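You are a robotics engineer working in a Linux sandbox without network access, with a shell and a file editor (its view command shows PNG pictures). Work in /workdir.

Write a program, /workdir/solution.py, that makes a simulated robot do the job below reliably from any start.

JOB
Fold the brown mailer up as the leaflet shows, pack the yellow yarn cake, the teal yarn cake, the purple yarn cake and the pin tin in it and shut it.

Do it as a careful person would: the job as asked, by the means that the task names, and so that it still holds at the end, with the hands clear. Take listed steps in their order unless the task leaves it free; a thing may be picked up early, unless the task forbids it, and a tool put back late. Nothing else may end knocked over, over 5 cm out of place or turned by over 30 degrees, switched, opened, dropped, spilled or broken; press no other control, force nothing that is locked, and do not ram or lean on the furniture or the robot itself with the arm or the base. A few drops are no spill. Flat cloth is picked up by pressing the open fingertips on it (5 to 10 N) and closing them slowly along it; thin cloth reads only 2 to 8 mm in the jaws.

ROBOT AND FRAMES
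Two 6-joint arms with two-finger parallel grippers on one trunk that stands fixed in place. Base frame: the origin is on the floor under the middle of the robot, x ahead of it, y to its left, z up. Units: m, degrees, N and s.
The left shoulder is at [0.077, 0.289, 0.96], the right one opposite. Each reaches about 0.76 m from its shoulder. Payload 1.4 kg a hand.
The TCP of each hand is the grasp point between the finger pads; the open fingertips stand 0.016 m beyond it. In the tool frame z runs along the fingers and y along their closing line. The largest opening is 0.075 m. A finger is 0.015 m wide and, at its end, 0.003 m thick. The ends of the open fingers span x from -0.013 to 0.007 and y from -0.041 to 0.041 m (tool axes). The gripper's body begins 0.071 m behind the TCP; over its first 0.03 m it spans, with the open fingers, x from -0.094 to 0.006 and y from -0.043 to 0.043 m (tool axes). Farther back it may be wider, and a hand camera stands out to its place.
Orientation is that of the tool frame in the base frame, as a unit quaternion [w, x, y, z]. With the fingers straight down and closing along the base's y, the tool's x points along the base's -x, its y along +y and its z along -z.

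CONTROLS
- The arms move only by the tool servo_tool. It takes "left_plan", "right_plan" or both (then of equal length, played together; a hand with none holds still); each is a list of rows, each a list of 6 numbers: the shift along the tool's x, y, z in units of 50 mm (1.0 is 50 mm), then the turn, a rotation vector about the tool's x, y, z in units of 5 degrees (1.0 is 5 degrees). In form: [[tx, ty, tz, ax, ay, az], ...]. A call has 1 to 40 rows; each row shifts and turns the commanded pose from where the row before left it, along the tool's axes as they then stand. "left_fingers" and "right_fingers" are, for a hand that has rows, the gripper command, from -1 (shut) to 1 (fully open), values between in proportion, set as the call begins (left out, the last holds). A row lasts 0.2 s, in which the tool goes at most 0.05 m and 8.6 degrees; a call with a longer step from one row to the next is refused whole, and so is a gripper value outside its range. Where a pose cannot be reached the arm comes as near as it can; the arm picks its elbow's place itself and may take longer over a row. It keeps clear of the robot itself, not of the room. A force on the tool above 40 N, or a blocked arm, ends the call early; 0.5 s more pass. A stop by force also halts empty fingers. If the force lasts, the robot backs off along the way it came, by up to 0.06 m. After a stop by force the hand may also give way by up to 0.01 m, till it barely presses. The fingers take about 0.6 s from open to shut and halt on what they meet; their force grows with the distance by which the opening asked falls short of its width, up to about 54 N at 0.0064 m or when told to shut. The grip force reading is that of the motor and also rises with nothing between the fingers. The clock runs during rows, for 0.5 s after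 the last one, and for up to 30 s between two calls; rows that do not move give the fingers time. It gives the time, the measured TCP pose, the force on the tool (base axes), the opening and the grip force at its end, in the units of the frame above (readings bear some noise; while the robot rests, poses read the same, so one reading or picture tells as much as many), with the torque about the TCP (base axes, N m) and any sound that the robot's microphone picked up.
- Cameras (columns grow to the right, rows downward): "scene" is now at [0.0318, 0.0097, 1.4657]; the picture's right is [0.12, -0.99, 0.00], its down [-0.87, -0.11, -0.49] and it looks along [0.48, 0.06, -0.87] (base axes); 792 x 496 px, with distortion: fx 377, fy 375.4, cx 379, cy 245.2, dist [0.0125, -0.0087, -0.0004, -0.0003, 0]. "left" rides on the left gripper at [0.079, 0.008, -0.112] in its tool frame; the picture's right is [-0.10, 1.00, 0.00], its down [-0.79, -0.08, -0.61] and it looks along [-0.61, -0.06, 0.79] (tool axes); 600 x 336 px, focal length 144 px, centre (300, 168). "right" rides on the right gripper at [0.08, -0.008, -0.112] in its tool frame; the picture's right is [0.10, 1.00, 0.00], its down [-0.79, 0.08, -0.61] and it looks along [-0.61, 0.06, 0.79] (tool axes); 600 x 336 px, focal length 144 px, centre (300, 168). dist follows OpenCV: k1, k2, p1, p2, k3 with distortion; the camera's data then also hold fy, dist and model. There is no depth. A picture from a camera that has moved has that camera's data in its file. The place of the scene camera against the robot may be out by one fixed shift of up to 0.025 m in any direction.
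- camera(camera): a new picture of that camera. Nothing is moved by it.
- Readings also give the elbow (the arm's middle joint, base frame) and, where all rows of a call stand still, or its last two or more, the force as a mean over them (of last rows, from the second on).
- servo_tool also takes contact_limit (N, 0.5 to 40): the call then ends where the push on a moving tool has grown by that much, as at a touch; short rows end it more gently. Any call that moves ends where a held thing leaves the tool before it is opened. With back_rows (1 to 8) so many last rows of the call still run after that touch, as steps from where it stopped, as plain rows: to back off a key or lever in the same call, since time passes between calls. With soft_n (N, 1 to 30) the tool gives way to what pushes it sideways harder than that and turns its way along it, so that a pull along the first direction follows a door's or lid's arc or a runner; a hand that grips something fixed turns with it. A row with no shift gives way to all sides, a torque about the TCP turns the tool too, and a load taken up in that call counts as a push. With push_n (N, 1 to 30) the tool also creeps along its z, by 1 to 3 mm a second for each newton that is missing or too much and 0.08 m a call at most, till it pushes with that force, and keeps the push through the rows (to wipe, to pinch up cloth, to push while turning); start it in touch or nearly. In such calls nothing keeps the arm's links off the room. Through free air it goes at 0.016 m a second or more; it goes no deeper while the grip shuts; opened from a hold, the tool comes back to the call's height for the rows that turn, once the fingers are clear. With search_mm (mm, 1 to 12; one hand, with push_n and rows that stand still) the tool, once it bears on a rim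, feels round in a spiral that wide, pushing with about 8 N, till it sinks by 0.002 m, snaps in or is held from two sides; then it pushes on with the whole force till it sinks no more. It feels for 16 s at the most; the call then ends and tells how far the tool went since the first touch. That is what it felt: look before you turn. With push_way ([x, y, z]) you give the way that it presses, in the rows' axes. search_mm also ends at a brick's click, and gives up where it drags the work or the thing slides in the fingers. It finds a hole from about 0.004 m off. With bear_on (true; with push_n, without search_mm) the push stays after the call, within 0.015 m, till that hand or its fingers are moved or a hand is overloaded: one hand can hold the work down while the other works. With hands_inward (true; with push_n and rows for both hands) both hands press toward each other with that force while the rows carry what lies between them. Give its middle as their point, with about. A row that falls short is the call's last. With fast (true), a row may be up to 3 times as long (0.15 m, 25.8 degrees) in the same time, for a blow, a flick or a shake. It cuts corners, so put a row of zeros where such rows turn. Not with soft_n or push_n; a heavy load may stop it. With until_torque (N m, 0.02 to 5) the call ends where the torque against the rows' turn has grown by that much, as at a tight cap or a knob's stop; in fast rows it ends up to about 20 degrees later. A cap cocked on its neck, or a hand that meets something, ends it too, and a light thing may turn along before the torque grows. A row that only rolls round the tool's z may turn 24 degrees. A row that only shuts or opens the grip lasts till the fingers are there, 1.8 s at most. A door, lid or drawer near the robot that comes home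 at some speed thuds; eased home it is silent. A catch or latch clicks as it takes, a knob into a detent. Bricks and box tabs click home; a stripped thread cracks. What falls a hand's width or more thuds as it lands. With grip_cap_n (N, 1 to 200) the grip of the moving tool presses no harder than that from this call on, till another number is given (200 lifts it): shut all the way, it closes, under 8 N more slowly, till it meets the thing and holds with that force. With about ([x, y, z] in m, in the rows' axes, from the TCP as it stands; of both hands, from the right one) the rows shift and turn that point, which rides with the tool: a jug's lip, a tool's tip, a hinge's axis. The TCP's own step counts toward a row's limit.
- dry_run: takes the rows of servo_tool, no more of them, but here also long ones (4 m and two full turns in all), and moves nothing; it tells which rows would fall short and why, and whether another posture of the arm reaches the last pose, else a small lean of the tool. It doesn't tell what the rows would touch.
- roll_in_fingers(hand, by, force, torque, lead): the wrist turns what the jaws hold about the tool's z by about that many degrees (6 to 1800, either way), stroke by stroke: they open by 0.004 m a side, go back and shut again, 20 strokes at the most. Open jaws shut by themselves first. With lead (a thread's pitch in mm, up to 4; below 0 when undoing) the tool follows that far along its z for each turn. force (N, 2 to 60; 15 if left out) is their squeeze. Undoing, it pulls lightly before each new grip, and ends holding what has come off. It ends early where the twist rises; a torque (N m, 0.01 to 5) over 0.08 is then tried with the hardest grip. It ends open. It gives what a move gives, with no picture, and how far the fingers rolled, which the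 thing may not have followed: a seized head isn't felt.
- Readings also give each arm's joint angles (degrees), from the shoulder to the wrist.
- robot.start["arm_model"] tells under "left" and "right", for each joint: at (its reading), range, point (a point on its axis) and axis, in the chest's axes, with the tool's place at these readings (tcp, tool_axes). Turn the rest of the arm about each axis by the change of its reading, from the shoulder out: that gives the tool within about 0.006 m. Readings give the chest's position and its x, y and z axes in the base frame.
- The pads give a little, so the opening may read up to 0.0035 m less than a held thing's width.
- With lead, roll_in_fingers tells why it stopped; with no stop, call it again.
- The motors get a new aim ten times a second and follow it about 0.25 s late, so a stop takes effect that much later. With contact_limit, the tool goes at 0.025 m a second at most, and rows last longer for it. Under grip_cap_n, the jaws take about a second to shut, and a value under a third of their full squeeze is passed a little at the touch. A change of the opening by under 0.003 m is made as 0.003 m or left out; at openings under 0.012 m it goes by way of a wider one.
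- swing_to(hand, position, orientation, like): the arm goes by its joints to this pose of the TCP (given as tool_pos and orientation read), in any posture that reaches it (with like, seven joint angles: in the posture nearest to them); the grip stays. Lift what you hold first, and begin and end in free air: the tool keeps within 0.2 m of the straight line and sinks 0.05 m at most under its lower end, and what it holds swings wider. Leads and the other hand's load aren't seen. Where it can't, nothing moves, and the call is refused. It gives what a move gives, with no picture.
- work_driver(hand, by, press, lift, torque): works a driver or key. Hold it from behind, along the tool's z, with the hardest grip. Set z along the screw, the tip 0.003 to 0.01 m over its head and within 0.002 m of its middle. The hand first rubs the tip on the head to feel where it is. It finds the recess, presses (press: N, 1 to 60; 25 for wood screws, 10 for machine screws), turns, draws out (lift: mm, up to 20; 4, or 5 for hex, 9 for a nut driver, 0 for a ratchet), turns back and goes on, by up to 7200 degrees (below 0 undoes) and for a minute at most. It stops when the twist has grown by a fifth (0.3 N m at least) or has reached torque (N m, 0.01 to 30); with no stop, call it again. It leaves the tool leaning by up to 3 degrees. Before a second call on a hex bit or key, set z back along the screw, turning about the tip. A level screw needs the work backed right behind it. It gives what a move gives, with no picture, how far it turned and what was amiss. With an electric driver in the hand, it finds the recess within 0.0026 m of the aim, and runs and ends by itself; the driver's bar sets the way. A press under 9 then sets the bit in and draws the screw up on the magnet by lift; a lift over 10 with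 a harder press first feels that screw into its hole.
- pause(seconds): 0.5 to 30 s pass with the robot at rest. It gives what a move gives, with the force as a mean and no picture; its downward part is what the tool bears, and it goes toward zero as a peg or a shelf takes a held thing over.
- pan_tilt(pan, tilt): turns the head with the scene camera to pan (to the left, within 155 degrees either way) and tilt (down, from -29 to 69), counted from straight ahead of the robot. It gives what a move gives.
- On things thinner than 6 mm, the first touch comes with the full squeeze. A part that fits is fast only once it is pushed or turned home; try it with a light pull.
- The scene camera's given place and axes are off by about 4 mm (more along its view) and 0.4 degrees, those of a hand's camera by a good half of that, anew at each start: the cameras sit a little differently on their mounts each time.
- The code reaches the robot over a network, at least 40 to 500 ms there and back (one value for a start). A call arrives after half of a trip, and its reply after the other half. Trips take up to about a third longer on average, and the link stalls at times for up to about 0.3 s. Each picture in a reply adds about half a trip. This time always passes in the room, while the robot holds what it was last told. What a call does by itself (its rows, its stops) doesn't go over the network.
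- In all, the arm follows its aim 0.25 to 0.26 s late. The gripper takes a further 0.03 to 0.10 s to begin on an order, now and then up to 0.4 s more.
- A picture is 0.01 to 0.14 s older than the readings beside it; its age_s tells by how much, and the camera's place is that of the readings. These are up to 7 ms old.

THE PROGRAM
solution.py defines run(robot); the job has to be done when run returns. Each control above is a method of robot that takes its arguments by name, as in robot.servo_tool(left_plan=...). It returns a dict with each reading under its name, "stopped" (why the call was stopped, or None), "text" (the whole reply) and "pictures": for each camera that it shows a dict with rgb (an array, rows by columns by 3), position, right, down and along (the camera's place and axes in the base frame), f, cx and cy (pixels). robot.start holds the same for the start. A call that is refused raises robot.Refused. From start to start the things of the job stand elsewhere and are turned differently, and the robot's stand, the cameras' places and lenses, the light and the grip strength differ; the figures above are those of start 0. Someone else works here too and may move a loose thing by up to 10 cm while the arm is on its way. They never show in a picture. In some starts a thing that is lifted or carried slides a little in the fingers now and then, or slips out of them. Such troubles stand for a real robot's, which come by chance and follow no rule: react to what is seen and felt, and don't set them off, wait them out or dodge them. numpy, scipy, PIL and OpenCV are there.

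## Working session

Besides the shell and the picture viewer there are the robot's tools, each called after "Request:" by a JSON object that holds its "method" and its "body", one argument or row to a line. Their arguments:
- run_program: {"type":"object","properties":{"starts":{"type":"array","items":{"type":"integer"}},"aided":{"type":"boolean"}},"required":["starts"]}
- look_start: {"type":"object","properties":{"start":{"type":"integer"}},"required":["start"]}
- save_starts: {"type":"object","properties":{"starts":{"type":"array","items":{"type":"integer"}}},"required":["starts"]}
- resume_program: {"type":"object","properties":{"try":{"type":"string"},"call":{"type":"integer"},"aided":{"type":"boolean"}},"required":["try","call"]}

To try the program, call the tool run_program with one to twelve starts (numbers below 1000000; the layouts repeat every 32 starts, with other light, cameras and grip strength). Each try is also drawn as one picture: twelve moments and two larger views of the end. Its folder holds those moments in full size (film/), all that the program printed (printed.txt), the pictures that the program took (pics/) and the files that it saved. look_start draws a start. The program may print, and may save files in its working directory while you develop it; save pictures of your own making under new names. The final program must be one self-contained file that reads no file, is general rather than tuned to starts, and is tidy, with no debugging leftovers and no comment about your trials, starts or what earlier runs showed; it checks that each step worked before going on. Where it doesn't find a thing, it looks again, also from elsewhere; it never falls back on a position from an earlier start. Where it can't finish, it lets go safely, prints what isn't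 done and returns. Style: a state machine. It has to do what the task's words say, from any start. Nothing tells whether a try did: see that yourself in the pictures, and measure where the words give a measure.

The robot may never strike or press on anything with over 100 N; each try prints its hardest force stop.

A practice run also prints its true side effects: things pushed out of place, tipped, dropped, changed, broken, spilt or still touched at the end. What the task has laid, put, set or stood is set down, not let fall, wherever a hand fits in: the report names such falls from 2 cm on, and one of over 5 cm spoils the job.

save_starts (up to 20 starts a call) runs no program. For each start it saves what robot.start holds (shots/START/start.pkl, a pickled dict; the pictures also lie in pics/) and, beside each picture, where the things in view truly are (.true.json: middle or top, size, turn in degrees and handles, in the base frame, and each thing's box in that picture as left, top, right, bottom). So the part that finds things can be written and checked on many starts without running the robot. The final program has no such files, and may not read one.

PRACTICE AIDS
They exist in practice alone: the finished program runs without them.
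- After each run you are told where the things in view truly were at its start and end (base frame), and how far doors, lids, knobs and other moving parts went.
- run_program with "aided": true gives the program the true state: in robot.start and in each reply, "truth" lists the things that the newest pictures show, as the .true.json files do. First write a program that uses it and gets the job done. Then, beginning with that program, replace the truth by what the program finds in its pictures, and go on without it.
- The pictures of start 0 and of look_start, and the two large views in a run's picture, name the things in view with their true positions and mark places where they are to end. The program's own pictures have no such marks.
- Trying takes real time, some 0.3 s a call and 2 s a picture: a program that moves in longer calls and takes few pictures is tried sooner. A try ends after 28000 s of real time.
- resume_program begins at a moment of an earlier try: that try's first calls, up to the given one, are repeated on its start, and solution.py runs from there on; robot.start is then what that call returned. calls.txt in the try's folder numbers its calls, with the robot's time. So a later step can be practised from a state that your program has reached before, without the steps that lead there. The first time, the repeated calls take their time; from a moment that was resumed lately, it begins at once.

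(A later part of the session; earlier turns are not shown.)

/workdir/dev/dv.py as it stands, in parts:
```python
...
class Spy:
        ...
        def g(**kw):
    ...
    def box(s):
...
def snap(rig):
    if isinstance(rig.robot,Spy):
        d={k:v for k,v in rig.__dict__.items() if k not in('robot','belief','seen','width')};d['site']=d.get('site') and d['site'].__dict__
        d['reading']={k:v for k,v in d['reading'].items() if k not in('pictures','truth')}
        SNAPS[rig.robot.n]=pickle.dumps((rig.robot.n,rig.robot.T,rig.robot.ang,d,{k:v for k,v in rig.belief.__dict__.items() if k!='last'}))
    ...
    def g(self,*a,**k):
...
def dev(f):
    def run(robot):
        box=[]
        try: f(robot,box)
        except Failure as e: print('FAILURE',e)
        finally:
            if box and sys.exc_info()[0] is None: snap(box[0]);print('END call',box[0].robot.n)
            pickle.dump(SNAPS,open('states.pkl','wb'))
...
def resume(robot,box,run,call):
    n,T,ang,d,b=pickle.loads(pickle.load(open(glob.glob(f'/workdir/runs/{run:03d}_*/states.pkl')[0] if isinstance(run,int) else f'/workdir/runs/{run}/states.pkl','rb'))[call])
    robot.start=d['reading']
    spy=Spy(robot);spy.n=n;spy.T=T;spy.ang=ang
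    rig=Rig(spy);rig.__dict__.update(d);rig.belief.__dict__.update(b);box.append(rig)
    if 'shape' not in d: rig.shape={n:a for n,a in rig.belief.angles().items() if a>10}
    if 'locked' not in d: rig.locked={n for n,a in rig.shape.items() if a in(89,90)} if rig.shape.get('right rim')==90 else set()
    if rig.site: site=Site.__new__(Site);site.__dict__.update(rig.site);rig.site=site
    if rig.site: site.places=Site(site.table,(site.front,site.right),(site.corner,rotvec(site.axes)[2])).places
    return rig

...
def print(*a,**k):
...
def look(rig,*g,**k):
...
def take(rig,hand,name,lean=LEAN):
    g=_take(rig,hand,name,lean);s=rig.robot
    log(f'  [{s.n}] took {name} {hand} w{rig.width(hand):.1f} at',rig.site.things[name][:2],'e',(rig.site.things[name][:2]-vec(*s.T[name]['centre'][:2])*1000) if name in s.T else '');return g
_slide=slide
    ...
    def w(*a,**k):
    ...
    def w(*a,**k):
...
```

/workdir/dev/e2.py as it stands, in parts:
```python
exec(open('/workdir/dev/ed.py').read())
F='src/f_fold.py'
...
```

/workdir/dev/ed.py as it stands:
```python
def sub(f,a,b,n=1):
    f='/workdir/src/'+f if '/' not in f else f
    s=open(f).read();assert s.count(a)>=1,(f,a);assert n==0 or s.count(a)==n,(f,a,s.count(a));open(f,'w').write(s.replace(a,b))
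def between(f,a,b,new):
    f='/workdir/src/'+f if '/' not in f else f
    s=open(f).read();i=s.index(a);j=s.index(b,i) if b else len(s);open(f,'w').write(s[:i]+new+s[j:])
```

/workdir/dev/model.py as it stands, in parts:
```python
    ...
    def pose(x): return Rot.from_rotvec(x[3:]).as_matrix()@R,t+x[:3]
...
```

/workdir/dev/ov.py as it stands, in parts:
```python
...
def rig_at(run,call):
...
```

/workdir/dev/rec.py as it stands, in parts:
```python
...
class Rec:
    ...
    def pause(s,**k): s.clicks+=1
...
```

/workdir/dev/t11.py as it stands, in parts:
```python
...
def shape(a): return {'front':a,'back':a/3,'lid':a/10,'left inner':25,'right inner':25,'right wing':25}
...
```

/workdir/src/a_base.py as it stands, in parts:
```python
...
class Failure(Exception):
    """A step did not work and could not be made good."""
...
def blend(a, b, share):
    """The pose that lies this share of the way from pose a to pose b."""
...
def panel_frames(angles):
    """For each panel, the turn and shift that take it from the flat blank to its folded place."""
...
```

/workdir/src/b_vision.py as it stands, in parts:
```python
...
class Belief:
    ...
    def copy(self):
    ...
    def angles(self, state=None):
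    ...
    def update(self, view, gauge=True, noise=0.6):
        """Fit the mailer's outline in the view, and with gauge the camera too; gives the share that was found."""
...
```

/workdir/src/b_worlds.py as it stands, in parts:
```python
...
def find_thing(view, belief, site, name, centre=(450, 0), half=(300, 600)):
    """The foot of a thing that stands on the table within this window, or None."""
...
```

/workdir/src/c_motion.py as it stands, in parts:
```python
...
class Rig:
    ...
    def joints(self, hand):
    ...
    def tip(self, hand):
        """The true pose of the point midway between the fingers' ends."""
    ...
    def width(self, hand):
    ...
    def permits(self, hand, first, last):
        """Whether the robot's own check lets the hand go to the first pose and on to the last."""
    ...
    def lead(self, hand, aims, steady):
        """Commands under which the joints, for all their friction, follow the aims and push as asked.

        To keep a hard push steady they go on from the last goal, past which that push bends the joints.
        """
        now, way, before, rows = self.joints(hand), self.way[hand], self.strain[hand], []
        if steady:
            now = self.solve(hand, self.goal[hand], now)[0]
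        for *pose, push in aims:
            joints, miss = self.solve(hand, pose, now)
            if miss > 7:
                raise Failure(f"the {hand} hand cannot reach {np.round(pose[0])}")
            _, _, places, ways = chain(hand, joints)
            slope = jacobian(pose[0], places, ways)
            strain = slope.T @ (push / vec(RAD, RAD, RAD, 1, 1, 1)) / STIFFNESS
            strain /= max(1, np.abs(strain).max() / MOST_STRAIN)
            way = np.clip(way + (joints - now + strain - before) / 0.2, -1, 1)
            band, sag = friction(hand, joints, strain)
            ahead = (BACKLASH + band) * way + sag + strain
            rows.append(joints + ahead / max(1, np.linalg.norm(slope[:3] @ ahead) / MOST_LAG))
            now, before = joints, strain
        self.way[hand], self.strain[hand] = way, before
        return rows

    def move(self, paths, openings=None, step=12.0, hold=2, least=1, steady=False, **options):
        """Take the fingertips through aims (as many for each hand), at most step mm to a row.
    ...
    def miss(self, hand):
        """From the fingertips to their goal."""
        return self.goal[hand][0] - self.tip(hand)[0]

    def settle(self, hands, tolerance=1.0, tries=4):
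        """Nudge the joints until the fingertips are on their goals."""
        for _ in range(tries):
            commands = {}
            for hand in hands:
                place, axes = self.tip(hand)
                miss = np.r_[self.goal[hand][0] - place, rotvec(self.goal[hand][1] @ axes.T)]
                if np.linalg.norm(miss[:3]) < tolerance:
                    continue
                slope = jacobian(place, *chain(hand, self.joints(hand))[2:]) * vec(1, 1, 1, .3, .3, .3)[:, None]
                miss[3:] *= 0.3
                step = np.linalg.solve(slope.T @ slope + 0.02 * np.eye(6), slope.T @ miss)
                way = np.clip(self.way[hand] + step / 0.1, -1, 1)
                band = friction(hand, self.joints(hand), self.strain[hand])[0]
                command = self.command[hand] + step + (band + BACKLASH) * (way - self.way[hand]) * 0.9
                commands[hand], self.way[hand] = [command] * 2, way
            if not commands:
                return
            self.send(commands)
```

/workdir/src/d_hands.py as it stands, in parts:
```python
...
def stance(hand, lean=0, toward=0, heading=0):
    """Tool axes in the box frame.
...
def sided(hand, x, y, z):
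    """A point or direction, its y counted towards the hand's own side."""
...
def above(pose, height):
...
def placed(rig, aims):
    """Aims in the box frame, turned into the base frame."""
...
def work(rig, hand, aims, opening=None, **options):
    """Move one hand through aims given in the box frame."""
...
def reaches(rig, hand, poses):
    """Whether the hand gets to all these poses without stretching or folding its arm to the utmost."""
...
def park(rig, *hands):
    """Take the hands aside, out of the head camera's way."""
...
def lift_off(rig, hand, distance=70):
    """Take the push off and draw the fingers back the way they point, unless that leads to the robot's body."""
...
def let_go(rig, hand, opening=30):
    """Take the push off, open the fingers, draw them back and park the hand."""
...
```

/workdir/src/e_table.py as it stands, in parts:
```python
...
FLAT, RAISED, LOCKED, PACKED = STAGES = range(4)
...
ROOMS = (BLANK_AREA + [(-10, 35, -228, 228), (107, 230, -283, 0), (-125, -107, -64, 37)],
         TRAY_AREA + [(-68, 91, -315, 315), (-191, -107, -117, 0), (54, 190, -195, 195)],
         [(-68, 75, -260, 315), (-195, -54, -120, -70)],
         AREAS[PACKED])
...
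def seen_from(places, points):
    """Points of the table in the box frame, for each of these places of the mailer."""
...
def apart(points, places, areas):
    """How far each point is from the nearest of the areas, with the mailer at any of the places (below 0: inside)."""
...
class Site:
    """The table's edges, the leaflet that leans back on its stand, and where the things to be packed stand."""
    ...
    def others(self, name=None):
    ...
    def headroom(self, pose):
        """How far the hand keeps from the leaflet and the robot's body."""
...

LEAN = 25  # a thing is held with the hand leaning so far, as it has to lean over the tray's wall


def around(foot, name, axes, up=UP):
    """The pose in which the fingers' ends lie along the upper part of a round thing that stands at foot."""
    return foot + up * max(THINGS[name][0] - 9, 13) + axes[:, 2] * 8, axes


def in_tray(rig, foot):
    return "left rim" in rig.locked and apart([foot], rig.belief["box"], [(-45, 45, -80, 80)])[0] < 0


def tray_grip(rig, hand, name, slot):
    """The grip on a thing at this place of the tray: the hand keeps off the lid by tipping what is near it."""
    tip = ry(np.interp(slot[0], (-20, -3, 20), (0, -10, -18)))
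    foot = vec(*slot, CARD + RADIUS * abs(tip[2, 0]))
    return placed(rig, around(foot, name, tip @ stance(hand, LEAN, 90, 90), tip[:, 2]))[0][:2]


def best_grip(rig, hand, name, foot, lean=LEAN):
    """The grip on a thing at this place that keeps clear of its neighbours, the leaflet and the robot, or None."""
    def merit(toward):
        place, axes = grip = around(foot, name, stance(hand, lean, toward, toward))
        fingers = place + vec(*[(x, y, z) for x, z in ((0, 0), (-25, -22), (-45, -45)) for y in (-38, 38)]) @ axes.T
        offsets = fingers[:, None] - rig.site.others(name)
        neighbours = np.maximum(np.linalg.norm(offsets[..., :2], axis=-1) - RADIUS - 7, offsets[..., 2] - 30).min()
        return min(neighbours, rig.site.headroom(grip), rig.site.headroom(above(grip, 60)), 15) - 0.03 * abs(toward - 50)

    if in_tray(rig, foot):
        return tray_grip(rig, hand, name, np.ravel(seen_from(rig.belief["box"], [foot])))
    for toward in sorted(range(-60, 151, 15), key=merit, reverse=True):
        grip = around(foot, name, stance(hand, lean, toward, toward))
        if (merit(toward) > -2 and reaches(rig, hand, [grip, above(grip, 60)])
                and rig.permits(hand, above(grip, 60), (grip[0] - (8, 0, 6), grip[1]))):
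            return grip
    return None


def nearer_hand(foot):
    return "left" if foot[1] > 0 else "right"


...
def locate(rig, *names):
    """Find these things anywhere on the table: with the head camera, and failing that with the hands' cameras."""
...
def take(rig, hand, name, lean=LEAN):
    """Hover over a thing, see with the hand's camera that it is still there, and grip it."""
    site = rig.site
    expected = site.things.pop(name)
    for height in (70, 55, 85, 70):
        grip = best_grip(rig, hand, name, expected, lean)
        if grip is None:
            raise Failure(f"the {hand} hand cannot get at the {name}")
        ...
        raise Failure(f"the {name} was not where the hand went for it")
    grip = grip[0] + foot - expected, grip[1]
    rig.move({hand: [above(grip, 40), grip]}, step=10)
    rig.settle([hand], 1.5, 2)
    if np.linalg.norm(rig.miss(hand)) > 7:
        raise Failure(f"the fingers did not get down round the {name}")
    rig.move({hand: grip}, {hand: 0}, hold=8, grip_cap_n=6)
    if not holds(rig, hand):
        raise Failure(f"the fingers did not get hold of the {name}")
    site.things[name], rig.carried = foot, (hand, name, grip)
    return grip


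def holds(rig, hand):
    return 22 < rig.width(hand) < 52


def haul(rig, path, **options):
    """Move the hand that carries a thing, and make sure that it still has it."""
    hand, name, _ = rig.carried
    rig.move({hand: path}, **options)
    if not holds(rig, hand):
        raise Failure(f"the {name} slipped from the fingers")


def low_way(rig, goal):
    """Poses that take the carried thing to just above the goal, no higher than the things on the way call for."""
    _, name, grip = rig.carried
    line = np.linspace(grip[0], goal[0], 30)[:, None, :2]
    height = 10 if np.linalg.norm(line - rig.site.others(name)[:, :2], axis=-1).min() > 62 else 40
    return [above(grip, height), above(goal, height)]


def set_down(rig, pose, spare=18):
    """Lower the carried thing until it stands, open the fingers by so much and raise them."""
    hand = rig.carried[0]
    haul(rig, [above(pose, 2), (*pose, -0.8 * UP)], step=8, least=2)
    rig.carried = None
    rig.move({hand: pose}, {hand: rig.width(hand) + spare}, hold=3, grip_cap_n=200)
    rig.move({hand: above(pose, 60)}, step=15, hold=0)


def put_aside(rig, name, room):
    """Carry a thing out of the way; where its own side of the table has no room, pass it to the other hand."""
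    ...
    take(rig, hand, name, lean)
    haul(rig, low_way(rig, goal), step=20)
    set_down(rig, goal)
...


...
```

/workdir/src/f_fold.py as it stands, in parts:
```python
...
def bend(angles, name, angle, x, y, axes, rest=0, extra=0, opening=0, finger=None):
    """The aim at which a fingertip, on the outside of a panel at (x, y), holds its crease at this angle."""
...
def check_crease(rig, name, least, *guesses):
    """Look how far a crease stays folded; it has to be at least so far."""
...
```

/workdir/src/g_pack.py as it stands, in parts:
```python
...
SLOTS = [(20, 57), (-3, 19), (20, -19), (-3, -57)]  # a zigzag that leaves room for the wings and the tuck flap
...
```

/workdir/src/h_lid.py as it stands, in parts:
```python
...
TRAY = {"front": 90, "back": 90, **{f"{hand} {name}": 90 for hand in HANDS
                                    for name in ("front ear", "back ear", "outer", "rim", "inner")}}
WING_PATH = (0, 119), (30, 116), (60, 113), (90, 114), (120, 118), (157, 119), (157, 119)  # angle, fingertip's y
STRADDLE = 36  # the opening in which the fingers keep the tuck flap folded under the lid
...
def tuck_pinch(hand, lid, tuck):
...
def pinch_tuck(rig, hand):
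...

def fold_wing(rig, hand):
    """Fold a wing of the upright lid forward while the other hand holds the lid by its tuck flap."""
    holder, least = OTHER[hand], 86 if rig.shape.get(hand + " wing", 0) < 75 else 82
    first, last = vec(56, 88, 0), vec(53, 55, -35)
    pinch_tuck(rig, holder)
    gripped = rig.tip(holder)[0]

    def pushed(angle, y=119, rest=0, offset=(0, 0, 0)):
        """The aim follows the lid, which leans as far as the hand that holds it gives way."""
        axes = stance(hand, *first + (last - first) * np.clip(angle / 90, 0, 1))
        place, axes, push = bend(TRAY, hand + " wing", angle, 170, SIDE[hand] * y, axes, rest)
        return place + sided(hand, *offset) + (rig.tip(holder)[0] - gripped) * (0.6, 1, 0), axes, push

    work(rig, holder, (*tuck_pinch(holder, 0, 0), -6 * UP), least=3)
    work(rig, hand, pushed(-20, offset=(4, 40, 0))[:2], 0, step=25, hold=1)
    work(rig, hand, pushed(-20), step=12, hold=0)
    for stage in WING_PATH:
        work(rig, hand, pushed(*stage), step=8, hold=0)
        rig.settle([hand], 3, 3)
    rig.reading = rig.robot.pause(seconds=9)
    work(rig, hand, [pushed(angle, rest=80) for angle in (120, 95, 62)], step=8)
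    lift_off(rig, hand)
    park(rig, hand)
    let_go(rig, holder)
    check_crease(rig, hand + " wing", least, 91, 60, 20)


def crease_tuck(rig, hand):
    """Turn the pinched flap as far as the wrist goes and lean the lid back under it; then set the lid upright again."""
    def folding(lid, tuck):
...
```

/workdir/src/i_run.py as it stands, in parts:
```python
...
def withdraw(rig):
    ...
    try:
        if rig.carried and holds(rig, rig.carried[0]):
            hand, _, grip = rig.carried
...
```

```bash
cd /workdir; cat > /tmp/e1.py <<'E'
exec(open('/workdir/dev/ed.py').read())
# --- motion: never push on against a block
sub('c_motion.py','''        return self.goal[hand][0] - self.tip(hand)[0]

''','''        return self.goal[hand][0] - self.tip(hand)[0]

    def check_free(self, hand):
        if np.linalg.norm(self.miss(hand)) > 25:
            raise Failure(f"something is in the {hand} hand's way")

    def close_in(self, hand, aims):
        """Go through aims that lie in a row, each shifted by as much as the one before was missed by."""
        for place, *rest in aims:
            self.check_free(hand)
            self.move({hand: (place + self.miss(hand), *rest)}, step=8, least=2, hold=1, steady=True)
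        self.check_free(hand)

''')
sub('c_motion.py','''            for hand in hands:
                place, axes = self.tip(hand)
''','''            for hand in hands:
                self.check_free(hand)
                place, axes = self.tip(hand)
''')
sub('c_motion.py','''        To keep a hard push steady they go on from the last goal, past which that push bends the joints.
''','''        Steady commands go on from the last goal, not from where the joints are, which keeps a push or a miss as it is.
''')
# --- carrying
sub('e_table.py','''LEAN = 25  # a thing is held with the hand leaning so far, as it has to lean over the tray's wall

''','''LEAN = 25  # a thing is held with the hand leaning so far, as it has to lean over the tray's wall
BLOCKS = vec(((-28, -45, -22), (21, 45, 12)), ((-50, -45, -71), (7, 45, -22)), ((-94, -47, -190), (7, 47, -71)),
             ((7, -22, -153), (102, 22, -100)))  # the fingertips with their load, the fingers, the body, the camera


class Load:
    """A thing in a hand: how far the fingers are off their proper grip on it, and the way it has come."""

    def __init__(self, hand, name, grip, tip):
        self.hand, self.name, self.trail = hand, name, [grip]
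        self.offset = grip[1].T @ (tip - grip[0]) * (1, 0, 1)


def along(poses, count=6):
    return [blend(a, b, share) for a, b in zip(poses, poses[1:]) for share in np.arange(1, count + 1) / count]


def raised_edges(rig):
    """Points along the edges of those parts of the mailer that stand up from the table."""
    origin, frame = rig.belief.box()
    points = np.concatenate([np.linspace(PANELS[name][3], np.roll(PANELS[name][3], 1, 0), 6).reshape(-1, 2)
                             @ fold[:, :2].T + shift for name, (fold, shift) in panel_frames(rig.belief.angles()).items()])
    return origin + points[points[:, 2] > 20] @ frame.T


def off_hand(points, poses):
    """How far these points keep from the hand in all these poses, up to 20."""
    local = np.array([(points - place) @ axes for place, axes in poses])[:, :, None]
    return np.linalg.norm(np.maximum(np.maximum(BLOCKS[:, 0] - local, local - BLOCKS[:, 1]), 0), axis=-1).min(initial=20)

''')
between('e_table.py','def best_grip','def nearer_hand','''def best_grip(rig, hand, name, foot, lean=LEAN):
    """The grip on a thing at this place that keeps clear of all that stands around it, or None."""
    if in_tray(rig, foot):
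        return tray_grip(rig, hand, name, np.ravel(seen_from(rig.belief["box"], [foot])))
    edges, grips = raised_edges(rig), []
    for toward in range(-60, 151, 15):
        place, axes = grip = around(foot, name, stance(hand, lean, toward, toward))
        fingers = place + vec(*[(x, y, z) for x, z in ((0, 0), (-25, -22), (-45, -45)) for y in (-38, 38)]) @ axes.T
        offsets = fingers[:, None] - rig.site.others(name)
        neighbours = np.maximum(np.linalg.norm(offsets[..., :2], axis=-1) - RADIUS - 7, offsets[..., 2] - 30).min()
        room = min(neighbours, rig.site.headroom(grip), rig.site.headroom(above(grip, 60)), 15)
        if room > -1:
            grips.append((room + off_hand(edges, [grip, above(grip, 60)]) / 2 - 0.03 * abs(toward - 50), grip))
    for _, grip in sorted(grips, key=lambda rated: -rated[0]):
        if reaches(rig, hand, [grip, above(grip, 60)]) and rig.permits(hand, above(grip, 60), (grip[0] - (8, 0, 6), grip[1])):
            return grip
    return None


''')
between('e_table.py','''    grip = grip[0] + foot - expected, grip[1]''','def put_aside','''    grip = grip[0] + foot - expected, grip[1]
    rig.move({hand: above(grip, 38)}, step=10, hold=1)
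    rig.close_in(hand, [above(grip, 16), grip])
    if np.linalg.norm(grip[0] - rig.tip(hand)[0]) > 9:
        raise Failure(f"the fingers did not get down round the {name}")
    rig.move({hand: rig.goal[hand]}, {hand: 0}, hold=8, steady=True, grip_cap_n=6)
    if not holds(rig, hand):
        raise Failure(f"the fingers did not get hold of the {name}")
    site.things[name], rig.carried = foot, Load(hand, name, grip, rig.tip(hand)[0])
    return grip


def holds(rig, hand):
    return 22 < rig.width(hand) < 52


def haul(rig, poses, closely=False):
    """Take the carried thing through these poses, and make sure that the hand still has it."""
    load = rig.carried
    aims = [(place + axes @ load.offset, axes, *push) for place, axes, *push in poses]
    if closely:
        rig.close_in(load.hand, aims)
    else:
        load.trail += along(load.trail[-1:] + poses)
        rig.move({load.hand: aims}, step=20)
    if not holds(rig, load.hand):
        raise Failure(f"the {load.name} slipped from the fingers")


def low_way(rig, goal):
    """Poses that take the carried thing round the mailer to just above the goal, no higher than need be."""
    load, edges, ways = rig.carried, raised_edges(rig), []
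    place, axes = blend(load.trail[0], goal, 0.5)
    for swerve in (0, 40, 80, 120):
        way = [load.trail[0], (place + sided(load.hand, 0, swerve, 0), axes), goal]
        line = np.array([pose[0] for pose in along(way, 15)])[:, None, :2]
        height = 10 if np.linalg.norm(line - rig.site.others(load.name)[:, :2], axis=-1).min() > 62 else 40
        way = [above(pose, height) for pose in way]
        if not swerve or reaches(rig, load.hand, way[1:2]):
            ways.append((min(off_hand(edges, along(way)), *map(rig.site.headroom, along(way))) - swerve / 20, way))
    return max(ways, key=lambda rated: rated[0])[1]


def set_down(rig, pose, spare=18):
    """Lower the carried thing until it stands, open the fingers by so much and raise them."""
    hand = rig.carried.hand
    haul(rig, [above(pose, 3), (*pose, -0.8 * UP)], closely=True)
    rig.carried = None
    rig.move({hand: rig.goal[hand]}, {hand: rig.width(hand) + spare}, hold=3, steady=True, grip_cap_n=200)
    rig.move({hand: above(rig.tip(hand), 60)}, step=15, hold=0)


def take_back(rig):
    """Carry a thing back the way it came and set it down where it stood."""
    load = rig.carried
    rig.goal[load.hand] = tip = rig.tip(load.hand)
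    passed = np.argmin([np.linalg.norm(pose[0] - tip[0]) for pose in load.trail])
    grip, *trail = load.trail[:max(passed, 1)]
    load.trail = [grip]
    haul(rig, [above(tip, 10), *(above(pose, 5) for pose in trail[::-1]), above(grip, 10)])
    set_down(rig, grip)


''')
sub('e_table.py',"haul(rig, low_way(rig, goal), step=20)","haul(rig, low_way(rig, goal))")
between('i_run.py','''        if rig.carried and holds''','''    finally:''','''        if rig.carried and holds(rig, rig.carried.hand):
            take_back(rig)
''')
between('g_pack.py','SLOTS =',None,'''SLOTS = [(20, 55), (-2, 18), (20, -18), (-2, -54)]  # a zigzag that leaves room for the wings and the tuck flap


def bring_up(rig, hand):
    """Carry a thing to the tray's side, and see that the mailer is still where it was."""
    place = rig.belief["box"].copy()
    entry = placed(rig, around(sided(hand, -25, 205, 0), rig.carried.name, stance(hand, LEAN, 90, 90)))[0][:2]
    haul(rig, low_way(rig, entry))
    look(rig)
    if np.any(np.abs(rig.belief["box"] - place) > (8, 12, 4)):
        raise Failure("the mailer was moved")
    return entry


def pack(rig):
    """Put the thing that stands farthest to the left, or lies astray in the tray, into the tray's next free place."""
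    site, slot = rig.site, SLOTS[len(rig.site.packed)]
    locate(rig, *set(THINGS) - set(site.packed))
    name = max(site.things, key=lambda name: (in_tray(rig, site.things[name]), site.things[name][1]))
    if not best_grip(rig, nearer_hand(site.things[name]), name, site.things[name]):
        put_aside(rig, name, lambda points: apart(points, rig.belief["box"], ROOMS[LOCKED]))
    hand, astray = nearer_hand(site.things[name]), in_tray(rig, site.things[name])
    grip = take(rig, hand, name)
    rise = above(grip, 40) if astray else above(bring_up(rig, hand), 72)
    goal, short = (tray_grip(rig, hand, name, (slot[0], slot[1] - gap)) for gap in (0, 7 * bool(site.packed)))
    haul(rig, [(rise[0], goal[1]), above(short, 40 if astray else 66)])
    haul(rig, [above(short, height) for height in (38, 20, 5)], closely=True)
    set_down(rig, goal, 7)
    rig.move({hand: (rig.goal[hand][0] + sided(hand, -30, 40, 40), goal[1])}, step=20, hold=0)
    park(rig, hand)
    del site.things[name]
    look(rig)
    foot = find_thing(rig.seen, rig.belief, site, name, rig.belief["box"], (130, 160))
    if foot is not None:
        x, y = np.ravel(seen_from(rig.belief["box"], [foot]))
        if np.hypot(x - slot[0], y - slot[1]) > 12 or abs(y) > 64.5 or x < -8:
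            site.things[name] = foot
            raise Failure(f"the {name} did not come to stand in its place")
    site.packed.append(name)
''')
# --- wings
sub('h_lid.py','WING_PATH = (0, 119), (30, 116), (60, 113), (90, 114), (120, 118), (157, 119), (157, 119)  #','WING_PATH = (0, 119), (30, 116), (60, 113), (90, 114), (120, 118), (148, 119)  #')
between('h_lid.py','def fold_wing','def crease_tuck','''def fold_wing(rig, hand):
    """Fold a wing of the upright lid forward while the other hand holds the lid by its tuck flap."""
    holder, again = OTHER[hand], rig.shape.get(hand + " wing", 0) > 75
    first, last = vec(56, 88, 0), vec(53, 55, -35)
    pinch_tuck(rig, holder)
    gripped = rig.tip(holder)[0]

    def pushed(angle, y=119, rest=0, offset=(0, 0, 0)):
        """The aim follows the lid, which leans and slides as far as the hand that holds it gives way."""
        axes = stance(hand, *first + (last - first) * np.clip(angle / 90, 0, 1))
        place, axes, push = bend(TRAY, hand + " wing", angle, 170, SIDE[hand] * y, axes, rest)
        drift = vec(-0.6 * rig.miss(holder)[0], rig.tip(holder)[0][1] - gripped[1], 0)
        return place + sided(hand, *offset) + drift, axes, push

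    work(rig, holder, (*tuck_pinch(holder, 0, 0), -6 * UP), least=3)
    work(rig, hand, pushed(-20, offset=(4, 40, 0))[:2], 0, step=25, hold=1)
    work(rig, hand, pushed(-20), step=12, hold=0)
    for stage in WING_PATH:
        work(rig, hand, pushed(*stage), step=8, hold=0)
    work(rig, hand, pushed(167 if again else 160), least=2, hold=0, steady=True)
    rig.reading = rig.robot.pause(seconds=9)
    work(rig, hand, [pushed(angle, rest=80) for angle in (120, 95, 62)], step=8)
    lift_off(rig, hand)
    park(rig, hand)
    let_go(rig, holder)
    check_crease(rig, hand + " wing", 82 if again else 86, 91, 60, 20)


''')
E
python3 /tmp/e1.py; grep -n "carried" src/*.py dev/dv.py; cat dev/devsol.sh dev/build.sh; grep -n "__getitem__" -A3 src/b_vision.py
```

```text
src/c_motion.py:33:    carried = WEIGHT * levers / STIFFNESS
src/c_motion.py:34:    return FRICTION + GEAR_LOSS * np.abs(carried + strain), SAG * carried
src/c_motion.py:50:        self.carried = None
src/c_motion.py:108:        A stop sets both arms' commands back to where the arms are.  Unless a thing is being carried, the
src/c_motion.py:123:            if stop and (self.carried or "left the tool" not in stop):
src/e_table.py:228:    site.things[name], rig.carried = foot, Load(hand, name, grip, rig.tip(hand)[0])
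src/e_table.py:237:    """Take the carried thing through these poses, and make sure that the hand still has it."""
src/e_table.py:238:    load = rig.carried
src/e_table.py:250:    """Poses that take the carried thing round the mailer to just above the goal, no higher than need be."""
src/e_table.py:251:    load, edges, ways = rig.carried, raised_edges(rig), []
src/e_table.py:264:    """Lower the carried thing until it stands, open the fingers by so much and raise them."""
src/e_table.py:265:    hand = rig.carried.hand
src/e_table.py:267:    rig.carried = None
src/e_table.py:274:    load = rig.carried
src/g_pack.py:11:    entry = placed(rig, around(sided(hand, -25, 205, 0), rig.carried.name, stance(hand, LEAN, 90, 90)))[0][:2]
src/i_run.py:32:    """Put down what is carried, take all push off, let go and park both hands."""
src/i_run.py:34:        if rig.carried and holds(rig, rig.carried.hand):
src/i_run.py:37:        rig.carried = None
#!/bin/sh
cat > /workdir/solution.py <<'E2'
exec(open('/workdir/dev/dv.py').read())
@dev
def run(robot,box):
    play(fresh(robot,box),states())
E2
#!/bin/sh
cd /workdir; cat src/*.py > solution.py; python3 -m py_compile solution.py && python3 -m pyflakes solution.py 2>/dev/null; wc -l solution.py; cp solution.py old/build_$(date +%H%M).py
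177:    def __getitem__(self, name):
178-        return self.state[WHERE[name]]
179-
180-    def reset(self, index, value, spread):
```

```bash
cd /workdir; python3 - <<'E'
exec(open('/workdir/dev/ed.py').read())
sub('/workdir/dev/dv.py',"d['site']=d.get('site') and d['site'].__dict__","d['site']=d.get('site') and d['site'].__dict__;d['carried']=d.get('carried') and d['carried'].__dict__")
sub('/workdir/dev/dv.py',"    if rig.site: site=Site.__new__(Site)","    if isinstance(rig.carried,dict): load=Load.__new__(Load);load.__dict__.update(rig.carried);rig.carried=load\n    if rig.site: site=Site.__new__(Site)")
sub('/workdir/dev/dv.py',"if name in s.T else '');return g","if name in s.T else '','off',rig.carried.offset);return g")
E
cat > dev/t40.py <<'E'
exec(open('/workdir/dev/ov.py').read())
import time
for run,call,hand,name in (('151_start440',570,'right','yellow yarn cake'),('151_start440',541,'right','yellow yarn cake'),('151_start440',488,'left','purple yarn cake'),('151_start440',521,'left','pin tin'),('151_start440',541,'right','teal yarn cake')):
    r=rig_at(run,call);r.permits=lambda *a:True
    t=time.time();g=best_grip(r,hand,name,r.site.things[name]);t1=time.time()-t
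    print(name,r.site.things[name],g and g[1][:,2],round(t1,3))
    if g is None: continue
    r.carried=Load(hand,name,g,g[0])
    entry=placed(r,around(sided(hand,-25,205,0),name,stance(hand,LEAN,90,90)))[0][:2]
    t=time.time();w=low_way(r,entry);print([p[0] for p in w],off_hand(raised_edges(r),along(w)),off_hand(raised_edges(r),along([w[0],w[2]])),round(time.time()-t,3))
E
python3 dev/t40.py
```

```text
yellow yarn cake [ 628.6 -203.7  720.4] [ 0.4  0.2 -0.9] 0.03
[array([ 631.5, -202. ,  742.1]), array([ 506.3, -255.7,  742.1]), array([ 381.1, -229.4,  742.1])] 20.0 1.7316144097056068 0.037
yellow yarn cake [ 654.4 -213.   720.4] None 0.099
purple yarn cake [466.7 349.3 720.4] [ 0.3 -0.3 -0.9] 0.013
[array([469.1, 347. , 742.1]), array([426.7, 260.5, 742.1]), array([384.4, 174. , 742.1])] 20.0 20.0 0.038
pin tin [540.  233.1 720.4] [ 0.3 -0.3 -0.9] 0.011
[array([542.4, 230.7, 736.1]), array([463.4, 202.3, 736.1]), array([384.4, 174. , 736.1])] 20.0 20.0 0.037
teal yarn cake [ 396.8 -388.3  720.4] [ 0.3  0.3 -0.9] 0.013
[array([ 399.2, -385.9,  742.1]), array([ 390. , -307.6,  742.1]), array([ 380.9, -229.4,  742.1])] 20.0 20.0 0.039
```

```bash
cd /workdir; sh dev/devsol.sh
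```

```text
(no output)
```

Request:
{"method": "run_program", "body": {
  "starts": [472,476,477,470],
  "aided": true
}}

```text
start 472: the program ran to its end; ended at 1645 s after 763 calls; force stops 0; side effects: none; picture: runs/152_start472/film.png
truly, at the start (base frame, m): brown mailer middle [0.396, -0.044, 0.721], turned -65.0 degrees; yellow yarn cake middle [0.659, -0.209, 0.734], turned -48.0 degrees; brown mailer inside top [0.4, -0.042, 0.723], turned -65.0 degrees; teal yarn cake middle [0.431, -0.323, 0.734], turned 26.0 degrees; purple yarn cake middle [0.487, 0.314, 0.734], turned -143.0 degrees; pin tin middle [0.442, 0.184, 0.73], turned 71.0 degrees; brown mailer right front ear middle [0.374, -0.185, 0.721], turned to -0.0 degrees (shut 90.0, open 0.0); brown mailer right outer wall middle [0.449, -0.157, 0.721], turned to -0.0 degrees (shut 90.0, open 0.0); brown mailer right wall top middle [0.461, -0.184, 0.721], turned to 0.0 degrees (shut 90.0, open 0.0); brown mailer front wall middle [0.323, -0.078, 0.721], turned to 0.0 degrees (shut 90.0, open 0.0); brown mailer right inner wall middle [0.474, -0.211, 0.721], turned to 0.0 degrees (shut 90.0, open 0.0); brown mailer left inner wall middle [0.318, 0.123, 0.721], turned to 0.0 degrees (shut 90.0, open 0.0); brown mailer left wall top middle [0.331, 0.096, 0.721], turned to 0.0 degrees (shut 90.0, open 0.0); brown mailer left outer wall middle [0.343, 0.069, 0.721], turned to -0.0 degrees (shut 90.0, open 0.0); brown mailer right back ear middle [0.518, -0.118, 0.721], turned to 0.0 degrees (shut 90.0, open 0.0); brown mailer left front ear middle [0.274, 0.03, 0.721], turned to -0.0 degrees (shut 90.0, open 0.0)
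truly, at the end (base frame, m): brown mailer middle [0.416, -0.029, 0.721], turned -88.0 degrees; yellow yarn cake middle [0.432, -0.047, 0.737], turned 32.0 degrees; brown mailer inside top [0.42, -0.029, 0.723], turned -88.0 degrees; teal yarn cake middle [0.414, -0.088, 0.737], turned 76.0 degrees; purple yarn cake middle [0.433, 0.033, 0.737], turned 170.0 degrees; pin tin middle [0.412, -0.007, 0.733], turned 31.0 degrees; brown mailer right lid wing middle [0.424, -0.113, 0.806], turned to 99.8 degrees (shut 90.0, open 0.0); brown mailer right wall top middle [0.419, -0.124, 0.775], turned to 87.6 degrees (shut 90.0, open 0.0); brown mailer right front ear middle [0.389, -0.125, 0.746], turned to 89.5 degrees (shut 90.0, open 0.0); brown mailer right outer wall middle [0.42, -0.128, 0.748], turned to 89.5 degrees (shut 90.0, open 0.0); brown mailer right inner wall middle [0.419, -0.121, 0.749], turned to 91.6 degrees (shut 90.0, open 0.0); brown mailer tuck flap middle [0.383, -0.03, 0.852], turned to 67.5 degrees (shut 90.0, open 0.0); brown mailer left lid wing middle [0.418, 0.055, 0.806], turned to 100.1 degrees (shut 90.0, open 0.0); brown mailer left wall top middle [0.412, 0.066, 0.774], turned to 92.3 degrees (shut 90.0, open 0.0); brown mailer left outer wall middle [0.412, 0.069, 0.748], turned to 89.5 degrees (shut 90.0, open 0.0); brown mailer left inner wall middle [0.412, 0.062, 0.748], turned to 87.0 degrees (shut 90.0, open 0.0)
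truly, parts that move: brown mailer right front ear turns from 90 (shut) to 0 (open) degrees: -0 at the start, -0.1 to 154.1 on the way, 89.5 at the end; brown mailer right outer wall turns from 90 (shut) to 0 (open) degrees: -0 at the start, -0.1 to 92.8 on the way, 89.5 at the end; brown mailer right wall top turns from 90 (shut) to 0 (open) degrees: 0 at the start, -0.3 to 94 on the way, 87.6 at the end; brown mailer front wall turns from 90 (shut) to 0 (open) degrees: 0 at the start, 0 to 134.1 on the way, 90.6 at the end; brown mailer right inner wall turns from 90 (shut) to 0 (open) degrees: 0 at the start, 0 to 113.7 on the way, 91.6 at the end; brown mailer left inner wall turns from 90 (shut) to 0 (open) degrees: 0 at the start, 0 to 89.7 on the way, 87 at the end; brown mailer left wall top turns from 90 (shut) to 0 (open) degrees: 0 at the start, -0.2 to 94 on the way, 92.3 at the end; brown mailer left outer wall turns from 90 (shut) to 0 (open) degrees: -0 at the start, -0.1 to 90.5 on the way, 89.5 at the end
Could not raise the back wall: the back stands at 47 degrees only
Could not fold the left wing: the left wing stands at 32 degrees only
Could not tuck the lid in: the lid does not go down
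Could not tuck the lid in: the lid hangs too low for the fingers to roll its tuck flap under
Could not tuck the lid in: the lid hangs too low for the fingers to roll its tuck flap under
Could not tuck the lid in: the lid hangs too low for the fingers to roll its tuck flap under
Not done: tuck the lid in; press the lid shut
END call 763

start 476: the program ran to its end; ended at 1503 s after 662 calls; force stops 0; side effects: none; picture: runs/152_start476/film.png
truly, at the start (base frame, m): brown mailer middle [0.336, 0.004, 0.721], turned -80.0 degrees; yellow yarn cake middle [0.567, -0.225, 0.734], turned 11.0 degrees; brown mailer inside top [0.34, 0.005, 0.723], turned -80.0 degrees; teal yarn cake middle [0.337, -0.273, 0.734], turned 140.0 degrees; purple yarn cake middle [0.429, 0.291, 0.734], turned -143.0 degrees; pin tin middle [0.53, 0.256, 0.73], turned -78.0 degrees; brown mailer left back ear middle [0.392, 0.135, 0.721], turned to 0.0 degrees (shut 90.0, open 0.0); brown mailer left wall top middle [0.308, 0.157, 0.721], turned to 0.0 degrees (shut 90.0, open 0.0); brown mailer left outer wall middle [0.313, 0.127, 0.721], turned to -0.0 degrees (shut 90.0, open 0.0); brown mailer left inner wall middle [0.302, 0.186, 0.721], turned to 0.0 degrees (shut 90.0, open 0.0); brown mailer left lid wing middle [0.474, 0.138, 0.721], turned to 0.0 degrees (shut 90.0, open 0.0); brown mailer left front ear middle [0.236, 0.107, 0.721], turned to -0.0 degrees (shut 90.0, open 0.0); brown mailer right front ear middle [0.279, -0.126, 0.721], turned to -0.0 degrees (shut 90.0, open 0.0); brown mailer right outer wall middle [0.358, -0.119, 0.721], turned to -0.0 degrees (shut 90.0, open 0.0); brown mailer back wall middle [0.415, 0.019, 0.721],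 turned to -0.0 degrees (shut 90.0, open 0.0); brown mailer right wall top middle [0.364, -0.148, 0.721], turned to 0.0 degrees (shut 90.0, open 0.0)
truly, at the end (base frame, m): brown mailer middle [0.415, -0.024, 0.721], turned -89.0 degrees; yellow yarn cake middle [0.413, -0.081, 0.737], turned 57.0 degrees; teal yarn cake middle [0.432, -0.042, 0.737], turned -173.0 degrees; pin tin middle [0.413, -0.001, 0.733], turned -121.0 degrees; brown mailer right wall top middle [0.417, -0.119, 0.775], turned to 89.1 degrees (shut 90.0, open 0.0); brown mailer right front ear middle [0.386, -0.12, 0.747], turned to 89.5 degrees (shut 90.0, open 0.0); brown mailer right outer wall middle [0.417, -0.123, 0.748], turned to 89.5 degrees (shut 90.0, open 0.0); brown mailer right inner wall middle [0.417, -0.115, 0.749], turned to 90.1 degrees (shut 90.0, open 0.0); brown mailer right lid wing middle [0.417, -0.109, 0.753], turned to 97.2 degrees (shut 90.0, open 0.0); brown mailer left wall top middle [0.413, 0.071, 0.774], turned to 92.3 degrees (shut 90.0, open 0.0); brown mailer left outer wall middle [0.413, 0.074, 0.748], turned to 89.5 degrees (shut 90.0, open 0.0); brown mailer left inner wall middle [0.413, 0.067, 0.748], turned to 87.0 degrees (shut 90.0, open 0.0); brown mailer left lid wing middle [0.414, 0.061, 0.753], turned to 97.0 degrees (shut 90.0, open 0.0); leaflet middle [0.683, 0.395, 0.853], turned -91.0 degrees
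truly, parts that move: brown mailer left back ear turns from 90 (shut) to 0 (open) degrees: 0 at the start, -1.1 to 147.4 on the way, 89.5 at the end; brown mailer left wall top turns from 90 (shut) to 0 (open) degrees: 0 at the start, -0.2 to 98.4 on the way, 92.3 at the end; brown mailer left outer wall turns from 90 (shut) to 0 (open) degrees: -0 at the start, -0.1 to 90.5 on the way, 89.5 at the end; brown mailer left inner wall turns from 90 (shut) to 0 (open) degrees: 0 at the start, 0 to 98.4 on the way, 87 at the end; brown mailer left lid wing turns from 90 (shut) to 0 (open) degrees: 0 at the start, 0 to 167.7 on the way, 97 at the end; brown mailer left front ear turns from 90 (shut) to 0 (open) degrees: -0 at the start, -24.7 to 150.4 on the way, 89.5 at the end; brown mailer right front ear turns from 90 (shut) to 0 (open) degrees: -0 at the start, -24.7 to 159.4 on the way, 89.5 at the end; brown mailer right outer wall turns from 90 (shut) to 0 (open) degrees: -0 at the start, -0.2 to 90.7 on the way, 89.5 at the end
The mailer is folded, packed and shut.
END call 662

start 477: the program ran to its end; ended at 1639 s after 780 calls; force stops 1, the hardest at 40 N; side effects: none; picture: runs/152_start477/film.png
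truly, at the start (base frame, m): brown mailer middle [0.406, -0.074, 0.721], turned -82.0 degrees; yellow yarn cake middle [0.314, -0.342, 0.734], turned -12.0 degrees; brown mailer inside top [0.41, -0.073, 0.723], turned -82.0 degrees; teal yarn cake middle [0.434, -0.341, 0.734], turned 153.0 degrees; purple yarn cake middle [0.368, 0.289, 0.734], turned 154.0 degrees; pin tin middle [0.495, 0.182, 0.73], turned 124.0 degrees; brown mailer right front ear middle [0.344, -0.202, 0.721], turned to -0.0 degrees (shut 90.0, open 0.0); brown mailer right outer wall middle [0.423, -0.198, 0.721], turned to -0.0 degrees (shut 90.0, open 0.0); brown mailer right wall top middle [0.427, -0.227, 0.721], turned to 0.0 degrees (shut 90.0, open 0.0); brown mailer right inner wall middle [0.431, -0.256, 0.721], turned to 0.0 degrees (shut 90.0, open 0.0); brown mailer front wall middle [0.327, -0.085, 0.721], turned to 0.0 degrees (shut 90.0, open 0.0); brown mailer right back ear middle [0.501, -0.18, 0.721], turned to 0.0 degrees (shut 90.0, open 0.0); brown mailer back wall middle [0.486, -0.063, 0.721], turned to -0.0 degrees (shut 90.0, open 0.0); brown mailer left front ear middle [0.312, 0.033, 0.721], turned to -0.0 degrees (shut 90.0, open 0.0); brown mailer right lid wing middle [0.58, -0.157, 0.721], turned to 0.0 degrees (shut 90.0, open 0.0); brown mailer left outer wall middle [0.389, 0.05, 0.721], turned to -0.0 degrees (shut 90.0, open 0.0)
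truly, at the end (base frame, m): brown mailer middle [0.409, -0.023, 0.721], turned -89.0 degrees; yellow yarn cake middle [0.407, -0.079, 0.737], turned 34.0 degrees; teal yarn cake middle [0.427, -0.04, 0.737], turned -167.0 degrees; pin tin middle [0.408, -0.001, 0.733], turned 85.0 degrees; door lever middle [0.089, 0.622, 1.021], turned to -0.0 degrees (shut 0.0, open 40.0); brown mailer right wall top middle [0.411, -0.118, 0.775], turned to 88.6 degrees (shut 90.0, open 0.0); brown mailer right front ear middle [0.38, -0.118, 0.747], turned to 89.5 degrees (shut 90.0, open 0.0); brown mailer right outer wall middle [0.411, -0.121, 0.748], turned to 89.5 degrees (shut 90.0, open 0.0); brown mailer right inner wall middle [0.411, -0.114, 0.749], turned to 90.6 degrees (shut 90.0, open 0.0); brown mailer right lid wing middle [0.411, -0.108, 0.753], turned to 95.9 degrees (shut 90.0, open 0.0); brown mailer left wall top middle [0.408, 0.072, 0.774], turned to 92.1 degrees (shut 90.0, open 0.0); brown mailer left outer wall middle [0.408, 0.076, 0.748], turned to 89.5 degrees (shut 90.0, open 0.0); brown mailer left inner wall middle [0.408, 0.069, 0.748], turned to 87.1 degrees (shut 90.0, open 0.0); brown mailer left lid wing middle [0.408, 0.062, 0.753], turned to 97.4 degrees (shut 90.0, open 0.0); leaflet middle [0.676, 0.325, 0.853], turned -93.0 degrees; brown mailer front wall middle [0.355, -0.024, 0.748], turned to 89.4 degrees (shut 90.0, open 0.0)
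truly, parts that move: brown mailer right front ear turns from 90 (shut) to 0 (open) degrees: -0 at the start, -21.6 to 151.5 on the way, 89.5 at the end; brown mailer right outer wall turns from 90 (shut) to 0 (open) degrees: -0 at the start, -0.2 to 90.6 on the way, 89.5 at the end; brown mailer right wall top turns from 90 (shut) to 0 (open) degrees: 0 at the start, -0.3 to 97.5 on the way, 88.6 at the end; brown mailer right inner wall turns from 90 (shut) to 0 (open) degrees: 0 at the start, 0 to 98 on the way, 90.6 at the end; brown mailer front wall turns from 90 (shut) to 0 (open) degrees: 0 at the start, 0 to 144 on the way, 89.4 at the end; brown mailer right back ear turns from 90 (shut) to 0 (open) degrees: 0 at the start, -5.2 to 138.5 on the way, 89.5 at the end; brown mailer back wall turns from 90 (shut) to 0 (open) degrees: -0 at the start, -0.6 to 137.2 on the way, 91 at the end; brown mailer left front ear turns from 90 (shut) to 0 (open) degrees: -0 at the start, -21.6 to 155.6 on the way, 89.5 at the end
Could not lift the right edge: stopped in row 1 (right hand): the force on the tool passed its limit at 40 N (the readings are from after the stop); the commanded pose is now the measured one
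Could not raise the front wall: the front stands at 46 degrees only
The mailer is folded, packed and shut.
END call 780

start 470: the program ran to its end; ended at 1848 s after 760 calls; force stops 0; side effects: none; picture: runs/152_start470/film.png
truly, at the start (base frame, m): brown mailer middle [0.409, -0.106, 0.721], turned -71.0 degrees; yellow yarn cake middle [0.573, -0.306, 0.734], turned -164.0 degrees; brown mailer inside top [0.413, -0.105, 0.723], turned -71.0 degrees; teal yarn cake middle [0.331, -0.372, 0.734], turned 157.0 degrees; purple yarn cake middle [0.468, 0.158, 0.734], turned -18.0 degrees; pin tin middle [0.413, 0.345, 0.73], turned -143.0 degrees; brown mailer right front ear middle [0.373, -0.244, 0.721], turned to -0.0 degrees (shut 90.0, open 0.0); brown mailer front wall middle [0.333, -0.132, 0.721], turned to 0.0 degrees (shut 90.0, open 0.0); brown mailer right outer wall middle [0.45, -0.225, 0.721], turned to -0.0 degrees (shut 90.0, open 0.0); brown mailer right wall top middle [0.459, -0.253, 0.721], turned to 0.0 degrees (shut 90.0, open 0.0); brown mailer right inner wall middle [0.469, -0.281, 0.721], turned to 0.0 degrees (shut 90.0, open 0.0); brown mailer left inner wall middle [0.35, 0.068, 0.721], turned to 0.0 degrees (shut 90.0, open 0.0); brown mailer left front ear middle [0.296, -0.019, 0.721], turned to -0.0 degrees (shut 90.0, open 0.0); brown mailer left wall top middle [0.36, 0.04, 0.721], turned to 0.0 degrees (shut 90.0, open 0.0); brown mailer left outer wall middle [0.369, 0.012, 0.721], turned to -0.0 degrees (shut 90.0, open 0.0); brown mailer right back ear middle [0.522, -0.193, 0.721], turned to 0.0 degrees (shut 90.0, open 0.0)
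truly, at the end (base frame, m): brown mailer middle [0.409, -0.019, 0.721], turned -88.0 degrees; yellow yarn cake middle [0.409, -0.067, 0.737], turned -116.0 degrees; teal yarn cake middle [0.431, -0.029, 0.737], turned -164.0 degrees; purple yarn cake middle [0.403, 0.005, 0.737], turned -61.0 degrees; brown mailer right wall top middle [0.411, -0.114, 0.775], turned to 89.4 degrees (shut 90.0, open 0.0); brown mailer right outer wall middle [0.412, -0.118, 0.748], turned to 89.5 degrees (shut 90.0, open 0.0); brown mailer right inner wall middle [0.411, -0.11, 0.749], turned to 89.8 degrees (shut 90.0, open 0.0); brown mailer right lid wing middle [0.411, -0.104, 0.753], turned to 97.0 degrees (shut 90.0, open 0.0); brown mailer left wall top middle [0.406, 0.076, 0.774], turned to 92.0 degrees (shut 90.0, open 0.0); brown mailer left outer wall middle [0.406, 0.079, 0.748], turned to 89.5 degrees (shut 90.0, open 0.0); brown mailer left inner wall middle [0.406, 0.072, 0.748], turned to 87.3 degrees (shut 90.0, open 0.0); leaflet middle [0.662, 0.287, 0.853], turned -95.0 degrees
truly, parts that move: brown mailer right front ear turns from 90 (shut) to 0 (open) degrees: -0 at the start, -15.2 to 157.2 on the way, 89.5 at the end; brown mailer front wall turns from 90 (shut) to 0 (open) degrees: 0 at the start, 0 to 141.9 on the way, 89.3 at the end; brown mailer right outer wall turns from 90 (shut) to 0 (open) degrees: -0 at the start, -0 to 91.8 on the way, 89.5 at the end; brown mailer right wall top turns from 90 (shut) to 0 (open) degrees: 0 at the start, -0.2 to 97.9 on the way, 89.4 at the end; brown mailer right inner wall turns from 90 (shut) to 0 (open) degrees: 0 at the start, 0 to 99.7 on the way, 89.8 at the end; brown mailer left inner wall turns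 from 90 (shut) to 0 (open) degrees: 0 at the start, 0 to 140.6 on the way, 87.3 at the end; brown mailer left front ear turns from 90 (shut) to 0 (open) degrees: -0 at the start, -15.2 to 155.5 on the way, 89.5 at the end; brown mailer left wall top turns from 90 (shut) to 0 (open) degrees: 0 at the start, -0.6 to 93.9 on the way, 92 at the end
Could not gauge the arms at the work place: the purple yarn cake was not where the hand went for it
Could not raise the front wall: the front stands at 46 degrees only
Could not fold the left ears in: the left back ear stands at 39 degrees only
The mailer is folded, packed and shut.
END call 760
```

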